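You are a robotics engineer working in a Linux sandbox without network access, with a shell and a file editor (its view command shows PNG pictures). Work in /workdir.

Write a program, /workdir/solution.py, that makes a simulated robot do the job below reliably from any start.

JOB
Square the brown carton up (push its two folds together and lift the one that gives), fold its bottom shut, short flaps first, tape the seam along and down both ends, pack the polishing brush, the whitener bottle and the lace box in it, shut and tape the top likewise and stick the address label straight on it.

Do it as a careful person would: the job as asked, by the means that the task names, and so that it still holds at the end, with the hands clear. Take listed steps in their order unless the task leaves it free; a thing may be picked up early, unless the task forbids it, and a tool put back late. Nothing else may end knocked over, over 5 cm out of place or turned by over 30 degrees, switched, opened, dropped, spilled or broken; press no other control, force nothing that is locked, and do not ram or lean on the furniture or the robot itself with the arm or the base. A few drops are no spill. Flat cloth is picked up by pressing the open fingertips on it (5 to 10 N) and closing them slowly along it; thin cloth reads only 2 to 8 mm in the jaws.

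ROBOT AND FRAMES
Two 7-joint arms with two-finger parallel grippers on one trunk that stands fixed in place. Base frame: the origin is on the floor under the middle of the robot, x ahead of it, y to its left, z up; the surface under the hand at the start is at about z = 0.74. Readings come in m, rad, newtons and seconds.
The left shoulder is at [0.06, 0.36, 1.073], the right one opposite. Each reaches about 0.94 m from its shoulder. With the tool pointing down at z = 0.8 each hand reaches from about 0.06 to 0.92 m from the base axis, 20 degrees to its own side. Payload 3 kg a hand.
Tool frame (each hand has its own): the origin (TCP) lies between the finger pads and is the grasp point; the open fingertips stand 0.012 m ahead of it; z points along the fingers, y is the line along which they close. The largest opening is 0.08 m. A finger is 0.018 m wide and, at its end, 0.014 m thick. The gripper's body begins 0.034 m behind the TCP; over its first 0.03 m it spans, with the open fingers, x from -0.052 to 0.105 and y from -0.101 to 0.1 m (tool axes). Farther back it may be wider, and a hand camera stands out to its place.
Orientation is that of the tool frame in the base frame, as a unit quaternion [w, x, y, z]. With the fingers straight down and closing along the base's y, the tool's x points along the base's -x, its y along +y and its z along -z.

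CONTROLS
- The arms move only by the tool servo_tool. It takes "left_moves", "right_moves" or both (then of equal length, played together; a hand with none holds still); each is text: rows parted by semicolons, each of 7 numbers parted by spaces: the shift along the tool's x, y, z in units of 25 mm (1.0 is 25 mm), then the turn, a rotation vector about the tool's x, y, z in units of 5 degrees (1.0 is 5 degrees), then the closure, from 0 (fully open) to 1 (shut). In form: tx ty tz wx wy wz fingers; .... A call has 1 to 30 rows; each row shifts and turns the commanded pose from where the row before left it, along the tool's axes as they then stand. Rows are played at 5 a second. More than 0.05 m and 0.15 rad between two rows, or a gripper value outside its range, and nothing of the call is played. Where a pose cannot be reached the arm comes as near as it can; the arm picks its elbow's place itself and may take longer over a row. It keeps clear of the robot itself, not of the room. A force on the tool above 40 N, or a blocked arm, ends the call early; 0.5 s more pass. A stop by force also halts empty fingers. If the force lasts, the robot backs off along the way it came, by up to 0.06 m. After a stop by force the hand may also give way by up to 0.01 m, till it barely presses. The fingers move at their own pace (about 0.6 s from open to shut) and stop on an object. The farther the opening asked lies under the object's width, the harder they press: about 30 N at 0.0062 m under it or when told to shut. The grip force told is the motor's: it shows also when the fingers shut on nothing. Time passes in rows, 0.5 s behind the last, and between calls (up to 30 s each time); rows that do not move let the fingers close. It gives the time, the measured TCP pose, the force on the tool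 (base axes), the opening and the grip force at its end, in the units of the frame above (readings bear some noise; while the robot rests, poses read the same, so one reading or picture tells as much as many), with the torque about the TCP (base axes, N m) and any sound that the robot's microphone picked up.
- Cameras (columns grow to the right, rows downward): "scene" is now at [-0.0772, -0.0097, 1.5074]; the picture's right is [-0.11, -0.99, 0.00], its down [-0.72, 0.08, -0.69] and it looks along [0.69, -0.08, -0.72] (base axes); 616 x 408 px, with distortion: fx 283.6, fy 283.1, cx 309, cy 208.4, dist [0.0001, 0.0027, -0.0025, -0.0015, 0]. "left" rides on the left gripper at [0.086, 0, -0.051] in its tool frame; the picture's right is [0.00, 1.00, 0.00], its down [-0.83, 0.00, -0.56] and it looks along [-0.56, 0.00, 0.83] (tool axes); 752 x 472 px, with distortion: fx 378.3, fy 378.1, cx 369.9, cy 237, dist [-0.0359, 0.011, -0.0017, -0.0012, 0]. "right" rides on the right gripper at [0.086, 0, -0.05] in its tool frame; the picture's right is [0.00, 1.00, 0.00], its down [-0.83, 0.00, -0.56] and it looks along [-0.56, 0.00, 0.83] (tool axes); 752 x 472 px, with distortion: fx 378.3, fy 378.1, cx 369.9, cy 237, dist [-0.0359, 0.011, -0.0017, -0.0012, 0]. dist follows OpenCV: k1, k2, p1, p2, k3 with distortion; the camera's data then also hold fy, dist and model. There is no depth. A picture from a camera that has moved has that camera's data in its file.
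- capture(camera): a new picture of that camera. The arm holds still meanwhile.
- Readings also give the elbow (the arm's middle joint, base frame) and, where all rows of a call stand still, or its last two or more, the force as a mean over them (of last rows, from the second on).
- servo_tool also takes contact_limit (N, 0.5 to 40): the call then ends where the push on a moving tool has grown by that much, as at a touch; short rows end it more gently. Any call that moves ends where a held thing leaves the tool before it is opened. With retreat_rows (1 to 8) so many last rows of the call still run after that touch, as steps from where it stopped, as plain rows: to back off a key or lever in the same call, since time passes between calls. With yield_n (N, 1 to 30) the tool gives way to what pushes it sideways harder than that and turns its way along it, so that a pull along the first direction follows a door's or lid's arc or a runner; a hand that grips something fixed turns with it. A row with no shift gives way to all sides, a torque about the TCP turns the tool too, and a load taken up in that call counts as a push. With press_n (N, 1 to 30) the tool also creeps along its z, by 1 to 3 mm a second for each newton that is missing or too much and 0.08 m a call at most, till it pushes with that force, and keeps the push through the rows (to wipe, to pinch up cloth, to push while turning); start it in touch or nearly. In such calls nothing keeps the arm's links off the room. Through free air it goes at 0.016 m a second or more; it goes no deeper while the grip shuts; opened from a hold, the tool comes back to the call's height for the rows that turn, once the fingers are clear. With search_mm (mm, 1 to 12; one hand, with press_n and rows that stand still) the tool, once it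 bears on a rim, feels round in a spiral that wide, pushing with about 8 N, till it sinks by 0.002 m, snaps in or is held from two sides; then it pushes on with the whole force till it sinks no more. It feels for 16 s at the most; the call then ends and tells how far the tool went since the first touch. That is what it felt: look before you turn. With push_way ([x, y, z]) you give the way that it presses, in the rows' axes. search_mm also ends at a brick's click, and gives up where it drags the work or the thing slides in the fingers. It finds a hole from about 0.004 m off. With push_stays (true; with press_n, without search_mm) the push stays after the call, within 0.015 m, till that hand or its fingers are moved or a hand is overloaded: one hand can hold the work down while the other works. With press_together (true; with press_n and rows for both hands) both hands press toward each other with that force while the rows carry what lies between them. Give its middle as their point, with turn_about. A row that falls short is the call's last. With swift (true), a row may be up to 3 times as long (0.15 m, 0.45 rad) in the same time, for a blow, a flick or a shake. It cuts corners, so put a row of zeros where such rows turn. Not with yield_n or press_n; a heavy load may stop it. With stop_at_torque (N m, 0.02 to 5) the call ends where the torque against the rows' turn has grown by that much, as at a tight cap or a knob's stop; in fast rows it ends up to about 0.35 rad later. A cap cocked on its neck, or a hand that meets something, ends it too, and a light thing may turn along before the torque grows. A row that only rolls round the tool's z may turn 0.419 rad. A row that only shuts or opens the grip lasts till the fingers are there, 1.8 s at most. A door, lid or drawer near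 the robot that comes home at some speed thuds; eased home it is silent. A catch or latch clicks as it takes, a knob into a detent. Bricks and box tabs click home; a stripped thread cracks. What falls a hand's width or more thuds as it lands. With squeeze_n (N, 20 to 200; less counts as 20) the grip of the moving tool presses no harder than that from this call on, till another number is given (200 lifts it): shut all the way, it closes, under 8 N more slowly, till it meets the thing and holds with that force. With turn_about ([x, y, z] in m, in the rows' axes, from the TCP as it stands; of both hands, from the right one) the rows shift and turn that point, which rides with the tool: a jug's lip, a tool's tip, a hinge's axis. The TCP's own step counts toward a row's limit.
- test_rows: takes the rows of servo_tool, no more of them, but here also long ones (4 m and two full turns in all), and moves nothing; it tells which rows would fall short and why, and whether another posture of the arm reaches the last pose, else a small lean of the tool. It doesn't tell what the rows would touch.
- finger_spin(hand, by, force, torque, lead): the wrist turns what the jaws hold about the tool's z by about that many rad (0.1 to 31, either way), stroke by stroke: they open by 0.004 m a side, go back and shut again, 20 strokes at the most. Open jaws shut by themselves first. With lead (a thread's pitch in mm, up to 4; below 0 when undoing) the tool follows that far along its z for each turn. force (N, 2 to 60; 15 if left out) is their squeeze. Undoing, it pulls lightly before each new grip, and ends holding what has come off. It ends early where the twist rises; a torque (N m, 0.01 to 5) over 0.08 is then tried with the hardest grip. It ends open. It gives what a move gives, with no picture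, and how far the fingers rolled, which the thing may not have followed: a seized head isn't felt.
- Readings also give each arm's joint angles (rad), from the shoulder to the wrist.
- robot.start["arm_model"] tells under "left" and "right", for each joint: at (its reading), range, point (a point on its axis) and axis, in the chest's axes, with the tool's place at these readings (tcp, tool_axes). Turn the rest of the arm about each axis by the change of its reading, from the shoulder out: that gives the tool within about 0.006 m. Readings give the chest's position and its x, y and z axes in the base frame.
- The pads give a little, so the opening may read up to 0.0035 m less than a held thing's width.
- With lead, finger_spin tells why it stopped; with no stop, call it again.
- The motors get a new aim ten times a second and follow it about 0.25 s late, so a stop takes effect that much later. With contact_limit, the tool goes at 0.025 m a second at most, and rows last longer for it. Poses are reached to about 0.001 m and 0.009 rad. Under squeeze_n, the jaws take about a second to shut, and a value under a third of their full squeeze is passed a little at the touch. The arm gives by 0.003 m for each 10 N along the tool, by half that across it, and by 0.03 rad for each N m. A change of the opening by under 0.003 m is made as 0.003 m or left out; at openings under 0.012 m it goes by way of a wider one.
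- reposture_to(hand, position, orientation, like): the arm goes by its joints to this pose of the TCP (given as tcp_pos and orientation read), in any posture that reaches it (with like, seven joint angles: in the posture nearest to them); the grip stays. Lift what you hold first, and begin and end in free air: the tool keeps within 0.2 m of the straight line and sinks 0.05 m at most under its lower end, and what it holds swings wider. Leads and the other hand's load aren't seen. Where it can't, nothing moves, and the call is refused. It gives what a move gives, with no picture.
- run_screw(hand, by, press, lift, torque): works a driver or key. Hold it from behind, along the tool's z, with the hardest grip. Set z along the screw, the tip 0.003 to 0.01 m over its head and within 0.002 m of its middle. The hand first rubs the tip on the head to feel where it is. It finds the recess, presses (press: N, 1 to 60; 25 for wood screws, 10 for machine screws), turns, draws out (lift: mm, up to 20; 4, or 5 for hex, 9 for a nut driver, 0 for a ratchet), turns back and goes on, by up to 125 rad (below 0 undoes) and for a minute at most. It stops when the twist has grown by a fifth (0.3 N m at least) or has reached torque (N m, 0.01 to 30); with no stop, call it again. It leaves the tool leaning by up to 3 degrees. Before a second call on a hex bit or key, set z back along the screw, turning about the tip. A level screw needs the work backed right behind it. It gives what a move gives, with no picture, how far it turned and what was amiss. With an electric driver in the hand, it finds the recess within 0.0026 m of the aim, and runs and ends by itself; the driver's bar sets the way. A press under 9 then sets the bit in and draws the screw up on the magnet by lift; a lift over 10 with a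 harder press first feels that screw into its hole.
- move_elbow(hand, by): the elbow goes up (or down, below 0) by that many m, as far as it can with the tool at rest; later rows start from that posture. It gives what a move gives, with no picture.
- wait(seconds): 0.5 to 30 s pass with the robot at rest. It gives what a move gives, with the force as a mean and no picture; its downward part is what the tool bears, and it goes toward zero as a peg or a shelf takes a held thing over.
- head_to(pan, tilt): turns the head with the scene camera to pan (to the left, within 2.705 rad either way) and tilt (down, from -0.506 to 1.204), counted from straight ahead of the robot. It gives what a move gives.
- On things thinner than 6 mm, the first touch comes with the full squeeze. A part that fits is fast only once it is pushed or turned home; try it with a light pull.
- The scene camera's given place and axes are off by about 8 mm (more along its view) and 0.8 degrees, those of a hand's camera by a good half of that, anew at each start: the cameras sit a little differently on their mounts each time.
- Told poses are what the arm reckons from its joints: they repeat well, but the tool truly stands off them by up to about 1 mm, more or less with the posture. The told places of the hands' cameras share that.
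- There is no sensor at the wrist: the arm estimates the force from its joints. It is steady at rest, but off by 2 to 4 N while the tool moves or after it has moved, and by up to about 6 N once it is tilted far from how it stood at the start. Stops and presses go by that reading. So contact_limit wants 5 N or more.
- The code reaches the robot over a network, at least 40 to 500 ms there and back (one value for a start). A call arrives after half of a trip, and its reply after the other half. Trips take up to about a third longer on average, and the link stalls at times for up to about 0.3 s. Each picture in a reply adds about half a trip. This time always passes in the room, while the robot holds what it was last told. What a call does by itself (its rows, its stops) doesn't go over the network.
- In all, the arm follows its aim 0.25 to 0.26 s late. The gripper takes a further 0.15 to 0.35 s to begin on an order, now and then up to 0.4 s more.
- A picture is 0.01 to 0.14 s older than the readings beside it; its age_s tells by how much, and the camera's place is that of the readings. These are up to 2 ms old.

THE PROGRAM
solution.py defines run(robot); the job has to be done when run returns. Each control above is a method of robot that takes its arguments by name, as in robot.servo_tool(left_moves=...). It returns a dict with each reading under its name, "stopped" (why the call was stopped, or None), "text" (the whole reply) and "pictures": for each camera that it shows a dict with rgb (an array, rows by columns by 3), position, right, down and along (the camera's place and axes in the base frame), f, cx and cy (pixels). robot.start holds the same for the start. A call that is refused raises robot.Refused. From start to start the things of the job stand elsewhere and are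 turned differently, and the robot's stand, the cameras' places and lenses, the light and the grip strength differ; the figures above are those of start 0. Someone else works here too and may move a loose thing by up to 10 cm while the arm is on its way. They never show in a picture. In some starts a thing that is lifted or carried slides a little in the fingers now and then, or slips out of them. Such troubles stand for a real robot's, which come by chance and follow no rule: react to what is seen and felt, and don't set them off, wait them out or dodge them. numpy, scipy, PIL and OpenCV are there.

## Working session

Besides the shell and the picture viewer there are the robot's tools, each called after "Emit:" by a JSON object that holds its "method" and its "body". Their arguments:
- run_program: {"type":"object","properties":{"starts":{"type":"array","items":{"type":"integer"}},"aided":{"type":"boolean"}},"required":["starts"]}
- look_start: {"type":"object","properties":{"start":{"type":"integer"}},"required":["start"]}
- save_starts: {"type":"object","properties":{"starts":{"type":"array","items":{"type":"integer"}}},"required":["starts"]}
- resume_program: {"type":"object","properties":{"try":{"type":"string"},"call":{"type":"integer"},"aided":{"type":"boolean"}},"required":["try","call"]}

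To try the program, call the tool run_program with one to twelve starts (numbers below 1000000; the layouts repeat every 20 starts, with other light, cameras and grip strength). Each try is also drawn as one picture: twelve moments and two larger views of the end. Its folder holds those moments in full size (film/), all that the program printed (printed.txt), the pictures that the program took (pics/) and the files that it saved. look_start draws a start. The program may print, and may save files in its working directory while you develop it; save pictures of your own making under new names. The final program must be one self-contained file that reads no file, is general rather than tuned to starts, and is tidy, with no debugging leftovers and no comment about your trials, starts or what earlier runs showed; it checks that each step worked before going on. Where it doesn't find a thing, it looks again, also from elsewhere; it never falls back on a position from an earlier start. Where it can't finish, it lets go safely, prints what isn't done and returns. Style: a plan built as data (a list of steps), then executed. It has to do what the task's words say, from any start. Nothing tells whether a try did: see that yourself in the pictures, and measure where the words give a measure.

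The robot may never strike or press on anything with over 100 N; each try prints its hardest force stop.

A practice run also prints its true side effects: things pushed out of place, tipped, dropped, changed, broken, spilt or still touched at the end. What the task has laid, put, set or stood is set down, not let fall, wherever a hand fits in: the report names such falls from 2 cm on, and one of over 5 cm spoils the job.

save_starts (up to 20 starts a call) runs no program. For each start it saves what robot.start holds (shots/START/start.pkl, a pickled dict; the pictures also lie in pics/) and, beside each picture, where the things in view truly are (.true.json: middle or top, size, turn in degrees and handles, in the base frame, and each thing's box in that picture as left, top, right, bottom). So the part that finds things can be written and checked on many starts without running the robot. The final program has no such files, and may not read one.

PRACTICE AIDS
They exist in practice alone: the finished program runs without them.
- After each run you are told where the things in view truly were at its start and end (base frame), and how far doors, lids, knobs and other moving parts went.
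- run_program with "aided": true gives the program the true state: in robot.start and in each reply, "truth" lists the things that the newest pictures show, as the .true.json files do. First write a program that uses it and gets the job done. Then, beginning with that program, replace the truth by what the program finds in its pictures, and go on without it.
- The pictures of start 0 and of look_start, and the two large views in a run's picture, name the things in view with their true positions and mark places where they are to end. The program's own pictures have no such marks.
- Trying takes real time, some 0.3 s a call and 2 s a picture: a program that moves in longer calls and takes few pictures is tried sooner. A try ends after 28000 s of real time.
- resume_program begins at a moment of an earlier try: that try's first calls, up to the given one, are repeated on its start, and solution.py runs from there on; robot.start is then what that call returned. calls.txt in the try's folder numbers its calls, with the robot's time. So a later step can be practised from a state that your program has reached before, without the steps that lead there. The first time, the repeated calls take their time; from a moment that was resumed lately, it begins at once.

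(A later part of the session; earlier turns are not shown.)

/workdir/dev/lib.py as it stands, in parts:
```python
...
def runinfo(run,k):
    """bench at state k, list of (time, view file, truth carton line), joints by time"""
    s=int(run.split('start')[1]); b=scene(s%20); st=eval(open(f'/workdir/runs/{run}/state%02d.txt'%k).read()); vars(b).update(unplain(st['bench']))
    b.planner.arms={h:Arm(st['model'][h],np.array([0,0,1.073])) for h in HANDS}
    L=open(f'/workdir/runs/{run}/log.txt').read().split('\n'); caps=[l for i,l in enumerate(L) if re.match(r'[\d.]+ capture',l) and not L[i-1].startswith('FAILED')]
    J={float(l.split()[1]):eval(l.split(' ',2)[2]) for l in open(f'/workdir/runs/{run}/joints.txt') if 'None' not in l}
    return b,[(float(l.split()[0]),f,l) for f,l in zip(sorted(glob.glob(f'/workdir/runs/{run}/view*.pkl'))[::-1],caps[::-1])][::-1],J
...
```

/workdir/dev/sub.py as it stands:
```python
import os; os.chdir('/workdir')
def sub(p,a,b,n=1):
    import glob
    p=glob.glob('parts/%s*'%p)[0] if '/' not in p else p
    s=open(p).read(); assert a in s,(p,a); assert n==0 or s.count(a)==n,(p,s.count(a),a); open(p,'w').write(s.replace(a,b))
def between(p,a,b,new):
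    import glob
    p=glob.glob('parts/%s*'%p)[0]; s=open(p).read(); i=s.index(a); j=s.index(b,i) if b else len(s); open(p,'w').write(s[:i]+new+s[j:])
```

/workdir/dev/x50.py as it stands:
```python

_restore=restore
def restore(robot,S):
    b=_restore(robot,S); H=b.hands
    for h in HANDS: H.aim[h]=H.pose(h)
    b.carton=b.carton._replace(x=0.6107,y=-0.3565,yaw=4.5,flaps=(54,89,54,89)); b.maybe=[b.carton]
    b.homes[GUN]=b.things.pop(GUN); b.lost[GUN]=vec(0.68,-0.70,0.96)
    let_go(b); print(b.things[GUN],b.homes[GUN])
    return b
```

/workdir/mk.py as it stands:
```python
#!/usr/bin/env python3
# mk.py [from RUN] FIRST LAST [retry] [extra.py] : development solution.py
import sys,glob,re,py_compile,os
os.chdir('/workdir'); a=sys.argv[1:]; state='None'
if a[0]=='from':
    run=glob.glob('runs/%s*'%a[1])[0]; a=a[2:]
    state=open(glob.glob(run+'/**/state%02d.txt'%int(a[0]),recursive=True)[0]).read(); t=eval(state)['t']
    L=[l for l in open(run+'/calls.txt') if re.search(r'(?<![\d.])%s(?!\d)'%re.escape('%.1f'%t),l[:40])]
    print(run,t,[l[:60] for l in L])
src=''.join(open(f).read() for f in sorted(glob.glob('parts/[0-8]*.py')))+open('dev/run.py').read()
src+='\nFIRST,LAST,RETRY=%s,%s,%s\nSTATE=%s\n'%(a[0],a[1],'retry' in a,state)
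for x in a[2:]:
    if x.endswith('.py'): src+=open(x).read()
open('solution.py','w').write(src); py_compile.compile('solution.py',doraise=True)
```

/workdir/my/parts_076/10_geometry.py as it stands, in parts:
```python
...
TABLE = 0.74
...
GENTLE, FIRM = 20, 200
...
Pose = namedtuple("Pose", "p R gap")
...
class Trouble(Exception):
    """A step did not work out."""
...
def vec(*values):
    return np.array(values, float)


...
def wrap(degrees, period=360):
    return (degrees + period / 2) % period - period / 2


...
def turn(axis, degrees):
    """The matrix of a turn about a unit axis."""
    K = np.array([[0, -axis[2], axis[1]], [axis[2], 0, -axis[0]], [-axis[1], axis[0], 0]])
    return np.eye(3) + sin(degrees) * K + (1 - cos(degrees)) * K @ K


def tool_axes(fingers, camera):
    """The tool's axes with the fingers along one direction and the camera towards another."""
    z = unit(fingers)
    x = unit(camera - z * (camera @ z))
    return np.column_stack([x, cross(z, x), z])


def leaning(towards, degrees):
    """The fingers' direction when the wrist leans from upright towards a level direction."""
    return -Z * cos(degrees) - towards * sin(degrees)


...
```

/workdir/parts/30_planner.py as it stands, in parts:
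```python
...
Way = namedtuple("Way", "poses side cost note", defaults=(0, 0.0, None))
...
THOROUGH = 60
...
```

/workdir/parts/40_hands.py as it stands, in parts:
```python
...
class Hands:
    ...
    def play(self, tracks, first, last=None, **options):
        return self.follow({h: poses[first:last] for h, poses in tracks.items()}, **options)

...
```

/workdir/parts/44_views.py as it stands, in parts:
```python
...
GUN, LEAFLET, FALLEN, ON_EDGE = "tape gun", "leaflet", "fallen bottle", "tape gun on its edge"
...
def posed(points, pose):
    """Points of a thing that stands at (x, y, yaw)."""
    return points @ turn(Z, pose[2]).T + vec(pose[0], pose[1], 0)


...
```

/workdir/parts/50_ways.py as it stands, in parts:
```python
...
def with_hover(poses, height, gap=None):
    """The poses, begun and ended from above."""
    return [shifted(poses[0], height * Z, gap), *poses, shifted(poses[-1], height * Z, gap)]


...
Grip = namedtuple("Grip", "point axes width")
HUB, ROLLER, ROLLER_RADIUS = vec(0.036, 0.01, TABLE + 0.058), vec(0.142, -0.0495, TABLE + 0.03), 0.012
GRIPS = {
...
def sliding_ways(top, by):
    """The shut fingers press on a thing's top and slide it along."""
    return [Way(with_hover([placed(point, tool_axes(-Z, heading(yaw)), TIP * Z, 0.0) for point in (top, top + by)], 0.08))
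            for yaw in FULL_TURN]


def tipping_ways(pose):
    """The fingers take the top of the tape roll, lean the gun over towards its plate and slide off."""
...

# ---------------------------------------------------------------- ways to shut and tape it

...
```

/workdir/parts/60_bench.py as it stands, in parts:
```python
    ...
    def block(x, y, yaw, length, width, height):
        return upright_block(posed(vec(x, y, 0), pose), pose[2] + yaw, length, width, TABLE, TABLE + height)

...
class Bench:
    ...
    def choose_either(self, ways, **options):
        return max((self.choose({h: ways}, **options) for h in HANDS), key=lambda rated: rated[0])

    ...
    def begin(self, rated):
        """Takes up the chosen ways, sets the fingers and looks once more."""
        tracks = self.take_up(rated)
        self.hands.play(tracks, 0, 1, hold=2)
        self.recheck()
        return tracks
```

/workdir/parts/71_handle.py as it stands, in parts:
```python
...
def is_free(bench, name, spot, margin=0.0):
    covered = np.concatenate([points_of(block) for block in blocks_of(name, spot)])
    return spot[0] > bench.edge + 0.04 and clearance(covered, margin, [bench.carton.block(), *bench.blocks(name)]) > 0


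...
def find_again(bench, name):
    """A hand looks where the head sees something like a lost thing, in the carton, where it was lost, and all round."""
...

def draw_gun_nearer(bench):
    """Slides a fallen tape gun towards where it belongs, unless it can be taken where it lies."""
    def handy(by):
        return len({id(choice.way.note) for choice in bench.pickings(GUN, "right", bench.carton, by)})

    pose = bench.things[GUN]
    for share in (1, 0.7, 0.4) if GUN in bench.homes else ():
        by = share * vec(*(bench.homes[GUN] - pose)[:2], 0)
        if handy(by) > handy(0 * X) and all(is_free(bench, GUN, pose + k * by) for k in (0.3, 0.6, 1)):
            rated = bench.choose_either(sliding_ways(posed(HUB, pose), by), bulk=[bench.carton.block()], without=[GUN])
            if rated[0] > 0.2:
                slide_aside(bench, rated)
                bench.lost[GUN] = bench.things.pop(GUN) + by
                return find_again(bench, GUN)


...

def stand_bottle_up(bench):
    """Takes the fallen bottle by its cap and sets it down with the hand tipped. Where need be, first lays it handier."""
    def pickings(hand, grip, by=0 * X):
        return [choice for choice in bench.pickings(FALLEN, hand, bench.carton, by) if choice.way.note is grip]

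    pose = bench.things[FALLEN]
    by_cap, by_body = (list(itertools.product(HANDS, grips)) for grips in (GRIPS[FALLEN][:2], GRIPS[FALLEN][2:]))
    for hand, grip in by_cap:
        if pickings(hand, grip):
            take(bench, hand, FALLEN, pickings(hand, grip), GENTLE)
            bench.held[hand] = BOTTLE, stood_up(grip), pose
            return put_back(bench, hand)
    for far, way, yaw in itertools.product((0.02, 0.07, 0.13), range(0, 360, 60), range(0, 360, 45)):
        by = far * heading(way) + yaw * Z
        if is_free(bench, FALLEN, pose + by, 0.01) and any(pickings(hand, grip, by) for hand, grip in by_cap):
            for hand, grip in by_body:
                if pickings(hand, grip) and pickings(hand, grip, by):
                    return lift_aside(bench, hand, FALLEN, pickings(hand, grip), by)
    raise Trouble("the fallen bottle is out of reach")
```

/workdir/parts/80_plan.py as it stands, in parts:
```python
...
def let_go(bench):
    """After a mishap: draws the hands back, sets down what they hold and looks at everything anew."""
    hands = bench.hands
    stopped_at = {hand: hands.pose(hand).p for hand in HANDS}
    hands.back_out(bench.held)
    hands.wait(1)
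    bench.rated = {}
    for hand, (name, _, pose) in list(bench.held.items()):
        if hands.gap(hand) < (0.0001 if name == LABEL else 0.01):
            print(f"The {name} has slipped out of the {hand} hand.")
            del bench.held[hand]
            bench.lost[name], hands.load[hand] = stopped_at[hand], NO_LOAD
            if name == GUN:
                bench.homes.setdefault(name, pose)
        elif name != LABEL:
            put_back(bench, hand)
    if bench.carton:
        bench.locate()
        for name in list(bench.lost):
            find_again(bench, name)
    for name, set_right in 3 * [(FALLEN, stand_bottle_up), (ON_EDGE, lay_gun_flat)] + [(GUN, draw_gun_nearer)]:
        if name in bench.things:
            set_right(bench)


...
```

Emit:
{"method": "resume_program", "body": {"try": "083_start99", "call": 342, "aided": true}}

```text
start 99: the program ran to its end; ended at 887 s after 63 calls; force stops 0; side effects: none; picture: runs/085_start99/film.png
truly, at the start (base frame, m): brown carton middle [0.699, -0.254, 0.742], turned -109.0 degrees; polishing brush middle [0.588, 0.001, 0.759], turned 156.0 degrees; brown carton inside top [0.657, -0.24, 0.828], turned -109.0 degrees; whitener bottle middle [0.693, 0.112, 0.775], turned 93.0 degrees; lace box middle [0.569, 0.181, 0.755], turned -28.0 degrees; address label middle [0.814, 0.037, 0.815], turned -63.0 degrees; brown carton back bottom flap middle [0.556, -0.385, 0.752], turned to 0.0 degrees (shut 90.0, open 0.0); brown carton right bottom flap middle [0.549, -0.42, 0.745], turned to -0.0 degrees (shut 90.0, open 0.0); brown carton front bottom flap middle [0.61, -0.224, 0.742], turned to 0.0 degrees (shut 90.0, open 0.0); brown carton left bottom flap middle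 [0.625, -0.192, 0.749], turned to 0.0 degrees (shut 90.0, open 0.0); brown carton back wall middle [0.645, -0.415, 0.752], turned to 178.0 degrees (shut 90.0, open 0.0); steel rod middle [0.705, 0.302, 0.762], turned 0.0 degrees; brown carton left wall middle [0.71, -0.221, 0.749], turned to 2.0 degrees (shut 90.0, open 0.0); steel rod middle [0.705, 0.336, 0.762], turned 0.0 degrees; steel rod middle [0.705, 0.37, 0.762], turned 0.0 degrees; label feeder middle [0.837, 0.049, 0.777], turned -63.0 degrees
truly, at the end (base frame, m): brown carton middle [0.62, -0.442, 0.876], turned 6.0 degrees; polishing brush middle [0.588, 0.001, 0.759], turned 156.0 degrees; whitener bottle middle [0.693, 0.112, 0.775], turned 93.0 degrees; lace box middle [0.569, 0.181, 0.755], turned -28.0 degrees; address label middle [0.814, 0.037, 0.815], turned -63.0 degrees; brown carton front bottom flap middle [0.617, -0.407, 0.953], turned to 53.5 degrees (shut 90.0, open 0.0); brown carton left bottom flap middle [0.537, -0.365, 0.921], turned to 93.2 degrees (shut 90.0, open 0.0); brown carton left wall middle [0.494, -0.367, 0.876], turned to 87.7 degrees (shut 90.0, open 0.0); brown carton back bottom flap middle [0.613, -0.303, 0.953], turned to 53.5 degrees (shut 90.0, open 0.0)
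truly, parts that move: brown carton back bottom flap turns from 90 (shut) to 0 (open) degrees: 0 at the start, -5.4 to 90.4 on the way, 53.5 at the end; brown carton right bottom flap turns from 90 (shut) to 0 (open) degrees: -0 at the start, -0.4 to 155.2 on the way, 93.9 at the end; brown carton front bottom flap turns from 90 (shut) to 0 (open) degrees: 0 at the start, 0 to 90.6 on the way, 53.5 at the end; brown carton left bottom flap turns from 90 (shut) to 0 (open) degrees: 0 at the start, -0.6 to 153.9 on the way, 93.2 at the end; brown carton back wall turns from 90 (shut) to 0 (open) degrees: 178 at the start, 45 to 178 on the way, 92.3 at the end; brown carton left wall turns from 90 (shut) to 0 (open) degrees: 2 at the start, 2 to 135 on the way, 87.7 at the end; brown carton back top flap turns from 90 (shut) to 0 (open) degrees: 0 at the start, -1.3 to 3.3 on the way, 1.3 at the end; brown carton front top flap turns from 90 (shut) to 0 (open) degrees: 0 at the start, -1.8 to 2.9 on the way, 1.4 at the end
[ 0.77  -0.837 -0.566] [ 0.738 -0.679 -5.901]
FAILED 3 make_room t=787 Trouble('there is no place to work on the carton') ['make_room:2245']
Trouble while trying to tape the bottom: there is no place to work on the carton
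FAILED 3 make_room t=803 Trouble('there is no place to work on the carton') ['make_room:2245']
Trouble while trying to tape the bottom: there is no place to work on the carton
FAILED 3 make_room t=812 Trouble('there is no place to work on the carton') ['make_room:2245']
Trouble while trying to tape the bottom: there is no place to work on the carton
FAILED 3 make_room t=822 Trouble('there is no place to work on the carton') ['make_room:2245']
Trouble while trying to tape the bottom: there is no place to work on the carton
FAILED 3 make_room t=831 Trouble('there is no place to work on the carton') ['make_room:2245']
Trouble while trying to tape the bottom: there is no place to work on the carton
FAILED 3 make_room t=840 Trouble('there is no place to work on the carton') ['make_room:2245']
Trouble while trying to tape the bottom: there is no place to work on the carton
FAILED 3 make_room t=850 Trouble('there is no place to work on the carton') ['make_room:2245']
Trouble while trying to tape the bottom: there is no place to work on the carton
FAILED 3 make_room t=859 Trouble('there is no place to work on the carton') ['make_room:2245']
Trouble while trying to tape the bottom: there is no place to work on the carton
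FAILED 3 make_room t=868 Trouble('there is no place to work on the carton') ['make_room:2245']
Trouble while trying to tape the bottom: there is no place to work on the carton
FAILED 3 make_room t=877 Trouble('there is no place to work on the carton') ['make_room:2245']
Trouble while trying to tape the bottom: there is no place to work on the carton
GAVE UP at 3 tape the bottom
```

```bash
cd /workdir; cat > dev/f54.py <<'E'
exec(open('/workdir/dev/lib.py').read())
b,caps,J=runinfo('083_start99',3)
b.carton=b.carton._replace(x=0.6107,y=-0.3565,yaw=4.5,flaps=(54,89,54,89)); home=b.things[GUN]; pose=b.things[GUN]=vec(0.77,-0.837,-0.566)
print(b.table.centre-b.table.half,b.fixed[1])
for share in (0,1,0.7,0.4):
    by=share*vec(*(home-pose)[:2],0)
    r=b.choose_either(sliding_ways(posed(HUB,pose),by),bulk=[b.carton.block()],without=[GUN])
    print(share,len({id(c.way.note) for c in b.pickings(GUN,'right',b.carton,by)}),[is_free(b,GUN,pose+k*by) for k in (0.3,0.6,1)],r[0])
E
python3 dev/f54.py; cat parts/20_arm.py | sed -n 1,114p
```

```text
[ 0.484 -0.96   0.7  ] Block(centre=array([ 0.5 , -1.48,  1.25]), axes=array([[1., 0., 0.],
       [0., 1., 0.],
       [0., 0., 1.]]), half=array([2.  , 0.5 , 1.25]))
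0 0 [np.True_, np.True_, np.True_] 0
1 2 [np.True_, np.True_, np.True_] 0
0.7 2 [np.True_, np.True_, np.True_] 0
0.4 2 [np.True_, np.True_, np.True_] 0

# ---------------------------------------------------------------- the arms

def _hand_balls():
    fingers = [((0, s * y, z), r) for s in (-1, 1)
               for y, z, r in ((0.007, 0.004, 0.009), (0.011, -0.009, 0.010), (0.017, -0.023, 0.012))]
    body = [((0, y, -0.055), 0.022) for y in np.linspace(-0.08, 0.08, 7)]
    body += [((0, y, -0.08), 0.028) for y in np.linspace(-0.075, 0.075, 5)]
    body += [((-0.037, 0, -0.062), 0.021), ((0.093, 0, -0.06), 0.02), ((0.06, 0, -0.075), 0.012)]
    body += [((0, y, -0.12), 0.028) for y in (-0.06, 0.06)]
    body += [((0, 0, z), 0.048) for z in (-0.125, -0.165, -0.205, -0.24)]
    centres = np.array([c for c, _ in fingers + body], float)
    spread = np.zeros_like(centres)
    spread[:len(fingers), 1] = np.sign(centres[:len(fingers), 1]) / 2
    return centres, spread, np.array([r for _, r in fingers + body])


HAND_CENTRES, HAND_SPREAD, HAND_RADII = _hand_balls()
FINGER_BALLS = 6
NO_LOAD = (np.zeros((0, 3)), np.zeros(0))
TRUNK = Block(vec(-0.14, 0, 1.0), np.eye(3), vec(0.14, 0.11, 0.6))
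FLOOR = upright_block((0.8, 0), 0, 1.2, 3, 0, TABLE)


def hand_balls(p, R, gap, load=NO_LOAD):
    """Balls that cover the hand and what it carries, for arrays of poses."""
    own = np.concatenate([HAND_CENTRES, load[0]])
    spread = np.concatenate([HAND_SPREAD, 0 * load[0]])
    own = own + np.asarray(gap)[..., None, None] * spread
    return p[..., None, :] + own @ R.swapaxes(-1, -2), np.concatenate([HAND_RADII, load[1]])


class Arm:
    """Kinematics and a ball model of one arm, for many postures at once."""

    def __init__(self, model, chest):
        self.at = np.array(model["at"])
        self.low, self.high = np.array(model["range"]).T
        self.axis = np.array([unit(a) for a in model["axis"]])
        self.point = np.array(model["point"]) + chest
        self.tcp = np.array(model["tcp"]) + chest
        self.tool = Rotation.from_matrix(np.array(model["tool_axes"]).T).as_matrix()
        self.cross = np.array([np.cross(np.eye(3), a) for a in self.axis])
        self.inward = -np.sign(self.point[0, 1])
        column = self.point[0] - np.outer([0.0, 0.1, 0.2, 0.3], Z)
        self.bases = np.vstack([column, column * (1, -1, 1)]), np.tile((0.085, 0.072, 0.072, 0.09), 2)

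    def forward(self, q):
        """Joint points, joint axes, TCP and tool axes of postures (n x 7)."""
        d = (q - self.at)[..., None, None]
        turns = np.eye(3) + np.sin(d) * self.cross + (1 - np.cos(d)) * (self.cross @ self.cross)
        R, t = np.broadcast_to(np.eye(3), (len(q), 3, 3)), np.zeros((len(q), 3))
        points, axes = np.empty((2, len(q), 7, 3))
        for i in range(7):
            points[:, i], axes[:, i] = R @ self.point[i] + t, R @ self.axis[i]
            R = R @ turns[:, i]
            t = points[:, i] - R @ self.point[i]
        return points, axes, R @ self.tcp + t, R @ self.tool

    def jacobian(self, q):
        """How each joint shifts and turns the tool, and the tool's pose."""
        points, axes, tcp, tool = self.forward(q)
        return np.concatenate([np.cross(axes, tcp[:, None] - points), 0.3 * axes], 2), tcp, tool

    def agility(self, q):
        """How far postures are from one in which the tool cannot move in some direction."""
        J = self.jacobian(q.reshape(-1, 7))[0]
        return np.sqrt(np.abs(np.linalg.eigvalsh(J.swapaxes(1, 2) @ J)[:, 0])).reshape(q.shape[:-1])

    def solve(self, q, p, R, steps, ease=0.0):
        """Postures that reach the poses from q as the arm would, and their misses; ease draws them from the joints' ends."""
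        def least_step(J, free):
            rest = error - np.einsum("nij,ni->nj", J, free)
            step = (J @ np.linalg.solve(J.swapaxes(1, 2) @ J + 2e-4 * np.eye(6), rest[..., None]))[..., 0] + free
            return step / np.maximum(1, np.abs(step).max(1, keepdims=True) / 0.6)

        for k in range(steps + 1):
            J, tcp, tool = self.jacobian(q)
            error = np.hstack([p - tcp, 0.3 * Rotation.from_matrix(R @ tool.swapaxes(1, 2)).as_rotvec()])
            if k == steps:
                return q, np.linalg.norm(error, axis=1)
            u = (2 * q - self.low - self.high) / (self.high - self.low)
            step = least_step(J, -ease * (k < steps - 3) * (0.1 * u + 3 * u ** 7))
            if not ease and k < steps - 2:
                step = least_step(self.jacobian(q + step / 2)[0], 0 * q)
            q = np.clip(q + step, self.low, self.high)

    def slack(self, q):
        """How far a posture is from the nearest end of a joint, a stretched elbow counting as one."""
        return np.minimum(np.minimum(q - self.low, self.high - q).min(-1), 0.6 * (q[..., 3] - 0.55))

    def balls(self, q):
        """Balls that cover shoulder (2), upper arm (5), forearm (5) and wrist (2)."""
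        P, A, _, _ = self.forward(q.reshape(-1, 7))
        along = A[:, 4] * np.sign(np.sum(A[:, 4] * (P[:, 4] - P[:, 3]), 1))[:, None]
        out = [(P[:, 1] + k * A[:, 1], 0.075) for k in (-0.07, 0.07)]
        out += [(P[:, 1] + k * (P[:, 2] - P[:, 1]), 0.064) for k in (0.3, 0.55, 0.8)]
        out += [(P[:, 3] + k * A[:, 3], 0.064) for k in (-0.05, 0.05)]
        out += [(P[:, 4] - k * along, 0.06) for k in (0.3, 0.23)]
        out += [(P[:, 4] - k * along + 0.075 * self.inward * A[:, 5], 0.04) for k in (0.16, 0.1, 0.05)]
        out += [(P[:, 4] + k * self.inward * A[:, 5], 0.055) for k in (0.0, 0.07)]
        centres = np.stack([c for c, _ in out], 1)
        return centres.reshape(q.shape[:-1] + (len(out), 3)), np.array([r for _, r in out])

    def room(self, q, hand, blocks):
        """The arm's clearance from the blocks, from the trunk, from both arms' bases, from itself and from its hand."""
        centres, radii = self.balls(q)
        return np.minimum.reduce([
            clearance(centres, radii, [TRUNK, *blocks]),
            between(centres[..., 7:, :], radii[7:], *self.bases),
            between(centres[..., 9:, :], radii[9:], centres[..., :2, :], radii[:2]),
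            between(*hand, *self.bases),
            between(*hand, centres[..., :11, :], radii[:11] - 0.01 * (np.arange(11) > 1))])
```

```bash
cd /workdir; cat > /tmp/e3.py <<'E'
exec(open('/workdir/dev/sub.py').read())
sub('50','HUB, ROLLER, ROLLER_RADIUS = vec(0.036, 0.01, TABLE + 0.058), vec','ROLLER, ROLLER_RADIUS = vec')
sub('50','''# ---------------------------------------------------------------- ways to shut and tape it''','''def towing_ways(pose, by):
    """The fingers take the end of the gun's handle and draw it over the table."""
    ways = []
    for tilt, camera in ((0, 1), (0, -1), (25, 1), (48, 1)):
        poses = [Pose(posed(vec(-0.135, -0.017, ROLLER[2]), pose + k * by),
                      turn(Z, pose[2] + k * by[2]) @ tool_axes(leaning(-X, tilt), camera * X), gap)
                 for k, gap in ((0, 0.06), (0, 0), (0.5, 0), (1, 0), (1, 0.06))]
        ways.append(Way(with_hover(poses, 0.09)))
    return ways


# ---------------------------------------------------------------- ways to shut and tape it''')
between('71','def draw_gun_nearer','def stand_bottle_up','''def shift_gun(bench, name, rated, by=0 * X):
    """Grips the fallen tape gun, moves it without lifting it, lets go and looks where it has come to lie."""
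    hands, tracks = bench.hands, bench.begin(rated)
    bench.lost[GUN] = bench.things.pop(name) + by
    if hands.play(tracks, 1, 2, step=0.005, contact_limit=10):
        raise Trouble("a hand came down on the tape gun")
    hands.play(tracks, 2, 3, hold=5, squeeze_n=FIRM)
    hands.play(tracks, 3, 5, step=0.01, swing=0.08)
    hands.play(tracks, 5, 6, hold=4)
    hands.play(tracks, 6, step=0.008)
    find_again(bench, GUN)


def lay_gun_flat(bench):
    shift_gun(bench, ON_EDGE, bench.choose_either(tipping_ways(bench.things[ON_EDGE]), bulk=[bench.carton.block()],
                                                  without=[ON_EDGE], each=THOROUGH))


def tow_gun(bench):
    """Draws a fallen tape gun towards where it belongs if more grips will reach it there."""
    def handy(by):
        return len({id(choice.way.note) for choice in bench.pickings(GUN, "right", bench.carton, by)})

    pose = bench.things[GUN]
    for share, spin in itertools.product((1, 0.6, 0.3), (1, 0.4)) if GUN in bench.homes else ():
        by = share * vec(*(bench.homes[GUN] - pose)[:2], spin * wrap(bench.homes[GUN][2] - pose[2]))
        if handy(by) > handy(0 * X) and all(is_free(bench, GUN, pose + k * by) for k in (0.25, 0.5, 0.75, 1)):
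            rated = bench.choose_either(towing_ways(pose, by), bulk=[bench.carton.block()], without=[GUN], each=THOROUGH)
            if rated[1]:
                return shift_gun(bench, GUN, rated, by)


''')
sub('80','''3 * [(FALLEN, stand_bottle_up), (ON_EDGE, lay_gun_flat)] + [(GUN, draw_gun_nearer)]:''','3 * [(FALLEN, stand_bottle_up), (ON_EDGE, lay_gun_flat), (GUN, tow_gun)]:')
E
python3 /tmp/e3.py; sed -i 's/sliding_ways(posed(HUB,pose),by),/towing_ways(pose,by),each=60,/' dev/f54.py; python3 dev/f54.py | tail -4; ./mk.py from 083_start99 3 13 retry dev/x50.py
```

```text
0 0 [np.True_, np.True_, np.True_] 1.1408708771200737
1 2 [np.True_, np.True_, np.True_] 1.1064314062017233
0.7 2 [np.True_, np.True_, np.True_] 1.1160297908166503
0.4 2 [np.True_, np.True_, np.True_] 1.1264182371021105
runs/083_start99 352.3 ['138 352.3 s reposture_to\n']
```

```bash
cd /workdir && ls && wc -l parts/*
```

```text
__pycache__
dev
make.sh
mk.py
my
parts
pics
runs
shots
solution.py
start0
   122 parts/10_geometry.py
   114 parts/20_arm.py
   132 parts/30_planner.py
   247 parts/40_hands.py
   258 parts/44_views.py
   205 parts/46_carton.py
   396 parts/50_ways.py
   192 parts/60_bench.py
    59 parts/70_steps.py
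   208 parts/71_handle.py
   212 parts/72_square.py
   235 parts/74_shut.py
    54 parts/76_pack.py
    84 parts/78_label.py
    72 parts/80_plan.py
  2590 total
```

Emit:
{"method": "resume_program", "body": {"try": "083_start99", "call": 342, "aided": true}}

```text
start 99: the program ran to its end; ended at 2656 s after 869 calls; force stops 0; side effects: none; picture: runs/086_start99/film.png
truly, at the start (base frame, m): brown carton middle [0.699, -0.254, 0.742], turned -109.0 degrees; polishing brush middle [0.588, 0.001, 0.759], turned 156.0 degrees; brown carton inside top [0.657, -0.24, 0.828], turned -109.0 degrees; whitener bottle middle [0.693, 0.112, 0.775], turned 93.0 degrees; lace box middle [0.569, 0.181, 0.755], turned -28.0 degrees; address label middle [0.814, 0.037, 0.815], turned -63.0 degrees; brown carton back bottom flap middle [0.556, -0.385, 0.752], turned to 0.0 degrees (shut 90.0, open 0.0); brown carton right bottom flap middle [0.549, -0.42, 0.745], turned to -0.0 degrees (shut 90.0, open 0.0); brown carton front bottom flap middle [0.61, -0.224, 0.742], turned to 0.0 degrees (shut 90.0, open 0.0); brown carton left bottom flap middle [0.625, -0.192, 0.749], turned to 0.0 degrees (shut 90.0, open 0.0); brown carton back wall middle [0.645, -0.415, 0.752], turned to 178.0 degrees (shut 90.0, open 0.0); steel rod middle [0.705, 0.302, 0.762], turned 0.0 degrees; brown carton left wall middle [0.71, -0.221, 0.749], turned to 2.0 degrees (shut 90.0, open 0.0); steel rod middle [0.705, 0.336, 0.762], turned 0.0 degrees; steel rod middle [0.705, 0.37, 0.762], turned 0.0 degrees; label feeder middle [0.837, 0.049, 0.777], turned -63.0 degrees
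truly, at the end (base frame, m): brown carton middle [0.603, -0.284, 0.793], turned 170.0 degrees; address label middle [0.604, -0.239, 0.845], turned 80.0 degrees
truly, parts that move: brown carton back bottom flap turns from 90 (shut) to 0 (open) degrees: 0 at the start, 0 to 90.4 on the way, 90.2 at the end; brown carton right bottom flap turns from 90 (shut) to 0 (open) degrees: -0 at the start, -0 to 93.9 on the way, 90 at the end; brown carton front bottom flap turns from 90 (shut) to 0 (open) degrees: 0 at the start, 0 to 90.4 on the way, 90.2 at the end; brown carton left bottom flap turns from 90 (shut) to 0 (open) degrees: 0 at the start, 0 to 93.2 on the way, 89.7 at the end; brown carton back wall turns from 90 (shut) to 0 (open) degrees: 178 at the start, 92.1 to 178 on the way, 92.2 at the end; brown carton left wall turns from 90 (shut) to 0 (open) degrees: 2 at the start, 2 to 87.9 on the way, 87.9 at the end; brown carton front top flap turns from 90 (shut) to 0 (open) degrees: 1.4 at the start, -1.4 to 90.4 on the way, 90.3 at the end; brown carton left top flap turns from 90 (shut) to 0 (open) degrees: -1.2 at the start, -1.2 to 157.3 on the way, 95.1 at the end
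e arms found no free way') ['pack:2424', 'begin:1663', 'take_up:1658', 'take_up:611', 'fail:440']
Trouble while trying to pack the polishing brush: the arms found no free way
FAILED 6 pack t=1715 Trouble('stopped in row 6 (right hand): the arm was blocked (hand on something outside); the commanded pose is now the measured one') ['pack:2427', 'play:452', 'follow:432', 'fail:440']
Trouble while trying to pack the polishing brush: stopped in row 6 (right hand): the arm was blocked (hand on something outside); the commanded pose is now the measured one
FAILED 6 pack t=1763 Trouble('stopped in row 5 (right hand): the held thing left the tool; the commanded pose is now the measured one') ['pack:2423', 'take:1753', 'shift:458', 'move:455', 'follow:432']
Trouble while trying to pack the polishing brush: stopped in row 5 (right hand): the held thing left the tool; the commanded pose is now the measured one
The polishing brush has slipped out of the right hand.
FAILED 8 fold_short_flaps t=1921 Trouble('the short flaps do not stay down') ['fold_short_flaps:2169']
Trouble while trying to fold the top shut: the short flaps do not stay down
FAILED 8 fold_short_flaps t=1969 Trouble('the short flaps do not stay down') ['fold_short_flaps:2169']
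Trouble while trying to fold the top shut: the short flaps do not stay down
FAILED 10 make_room t=2324 Trouble('stopped in row 2 (left hand): the held thing left the tool; the commanded pose is now the measured one') ['make_room:2254', 'carry:2092', 'play:452', 'follow:432', 'fail:440']
Trouble while trying to lay the label on: stopped in row 2 (left hand): the held thing left the tool; the commanded pose is now the measured one
FAILED 10 make_room t=2387 Trouble('stopped in row 2 (left hand): the held thing left the tool; the commanded pose is now the measured one') ['make_room:2254', 'carry:2092', 'play:452', 'follow:432', 'fail:440']
Trouble while trying to lay the label on: stopped in row 2 (left hand): the held thing left the tool; the commanded pose is now the measured one
FAILED 10 make_room t=2453 Trouble('stopped in row 2 (left hand): the held thing left the tool; the commanded pose is now the measured one') ['make_room:2254', 'carry:2092', 'play:452', 'follow:432', 'fail:440']
Trouble while trying to lay the label on: stopped in row 2 (left hand): the held thing left the tool; the commanded pose is now the measured one
ALL DONE upright 0.6093 -0.1963 yaw -9.6 sh 90.0 fl [90. 90. 90. 90.] | [0.603, -0.284, 0.793] 170.0/90
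```

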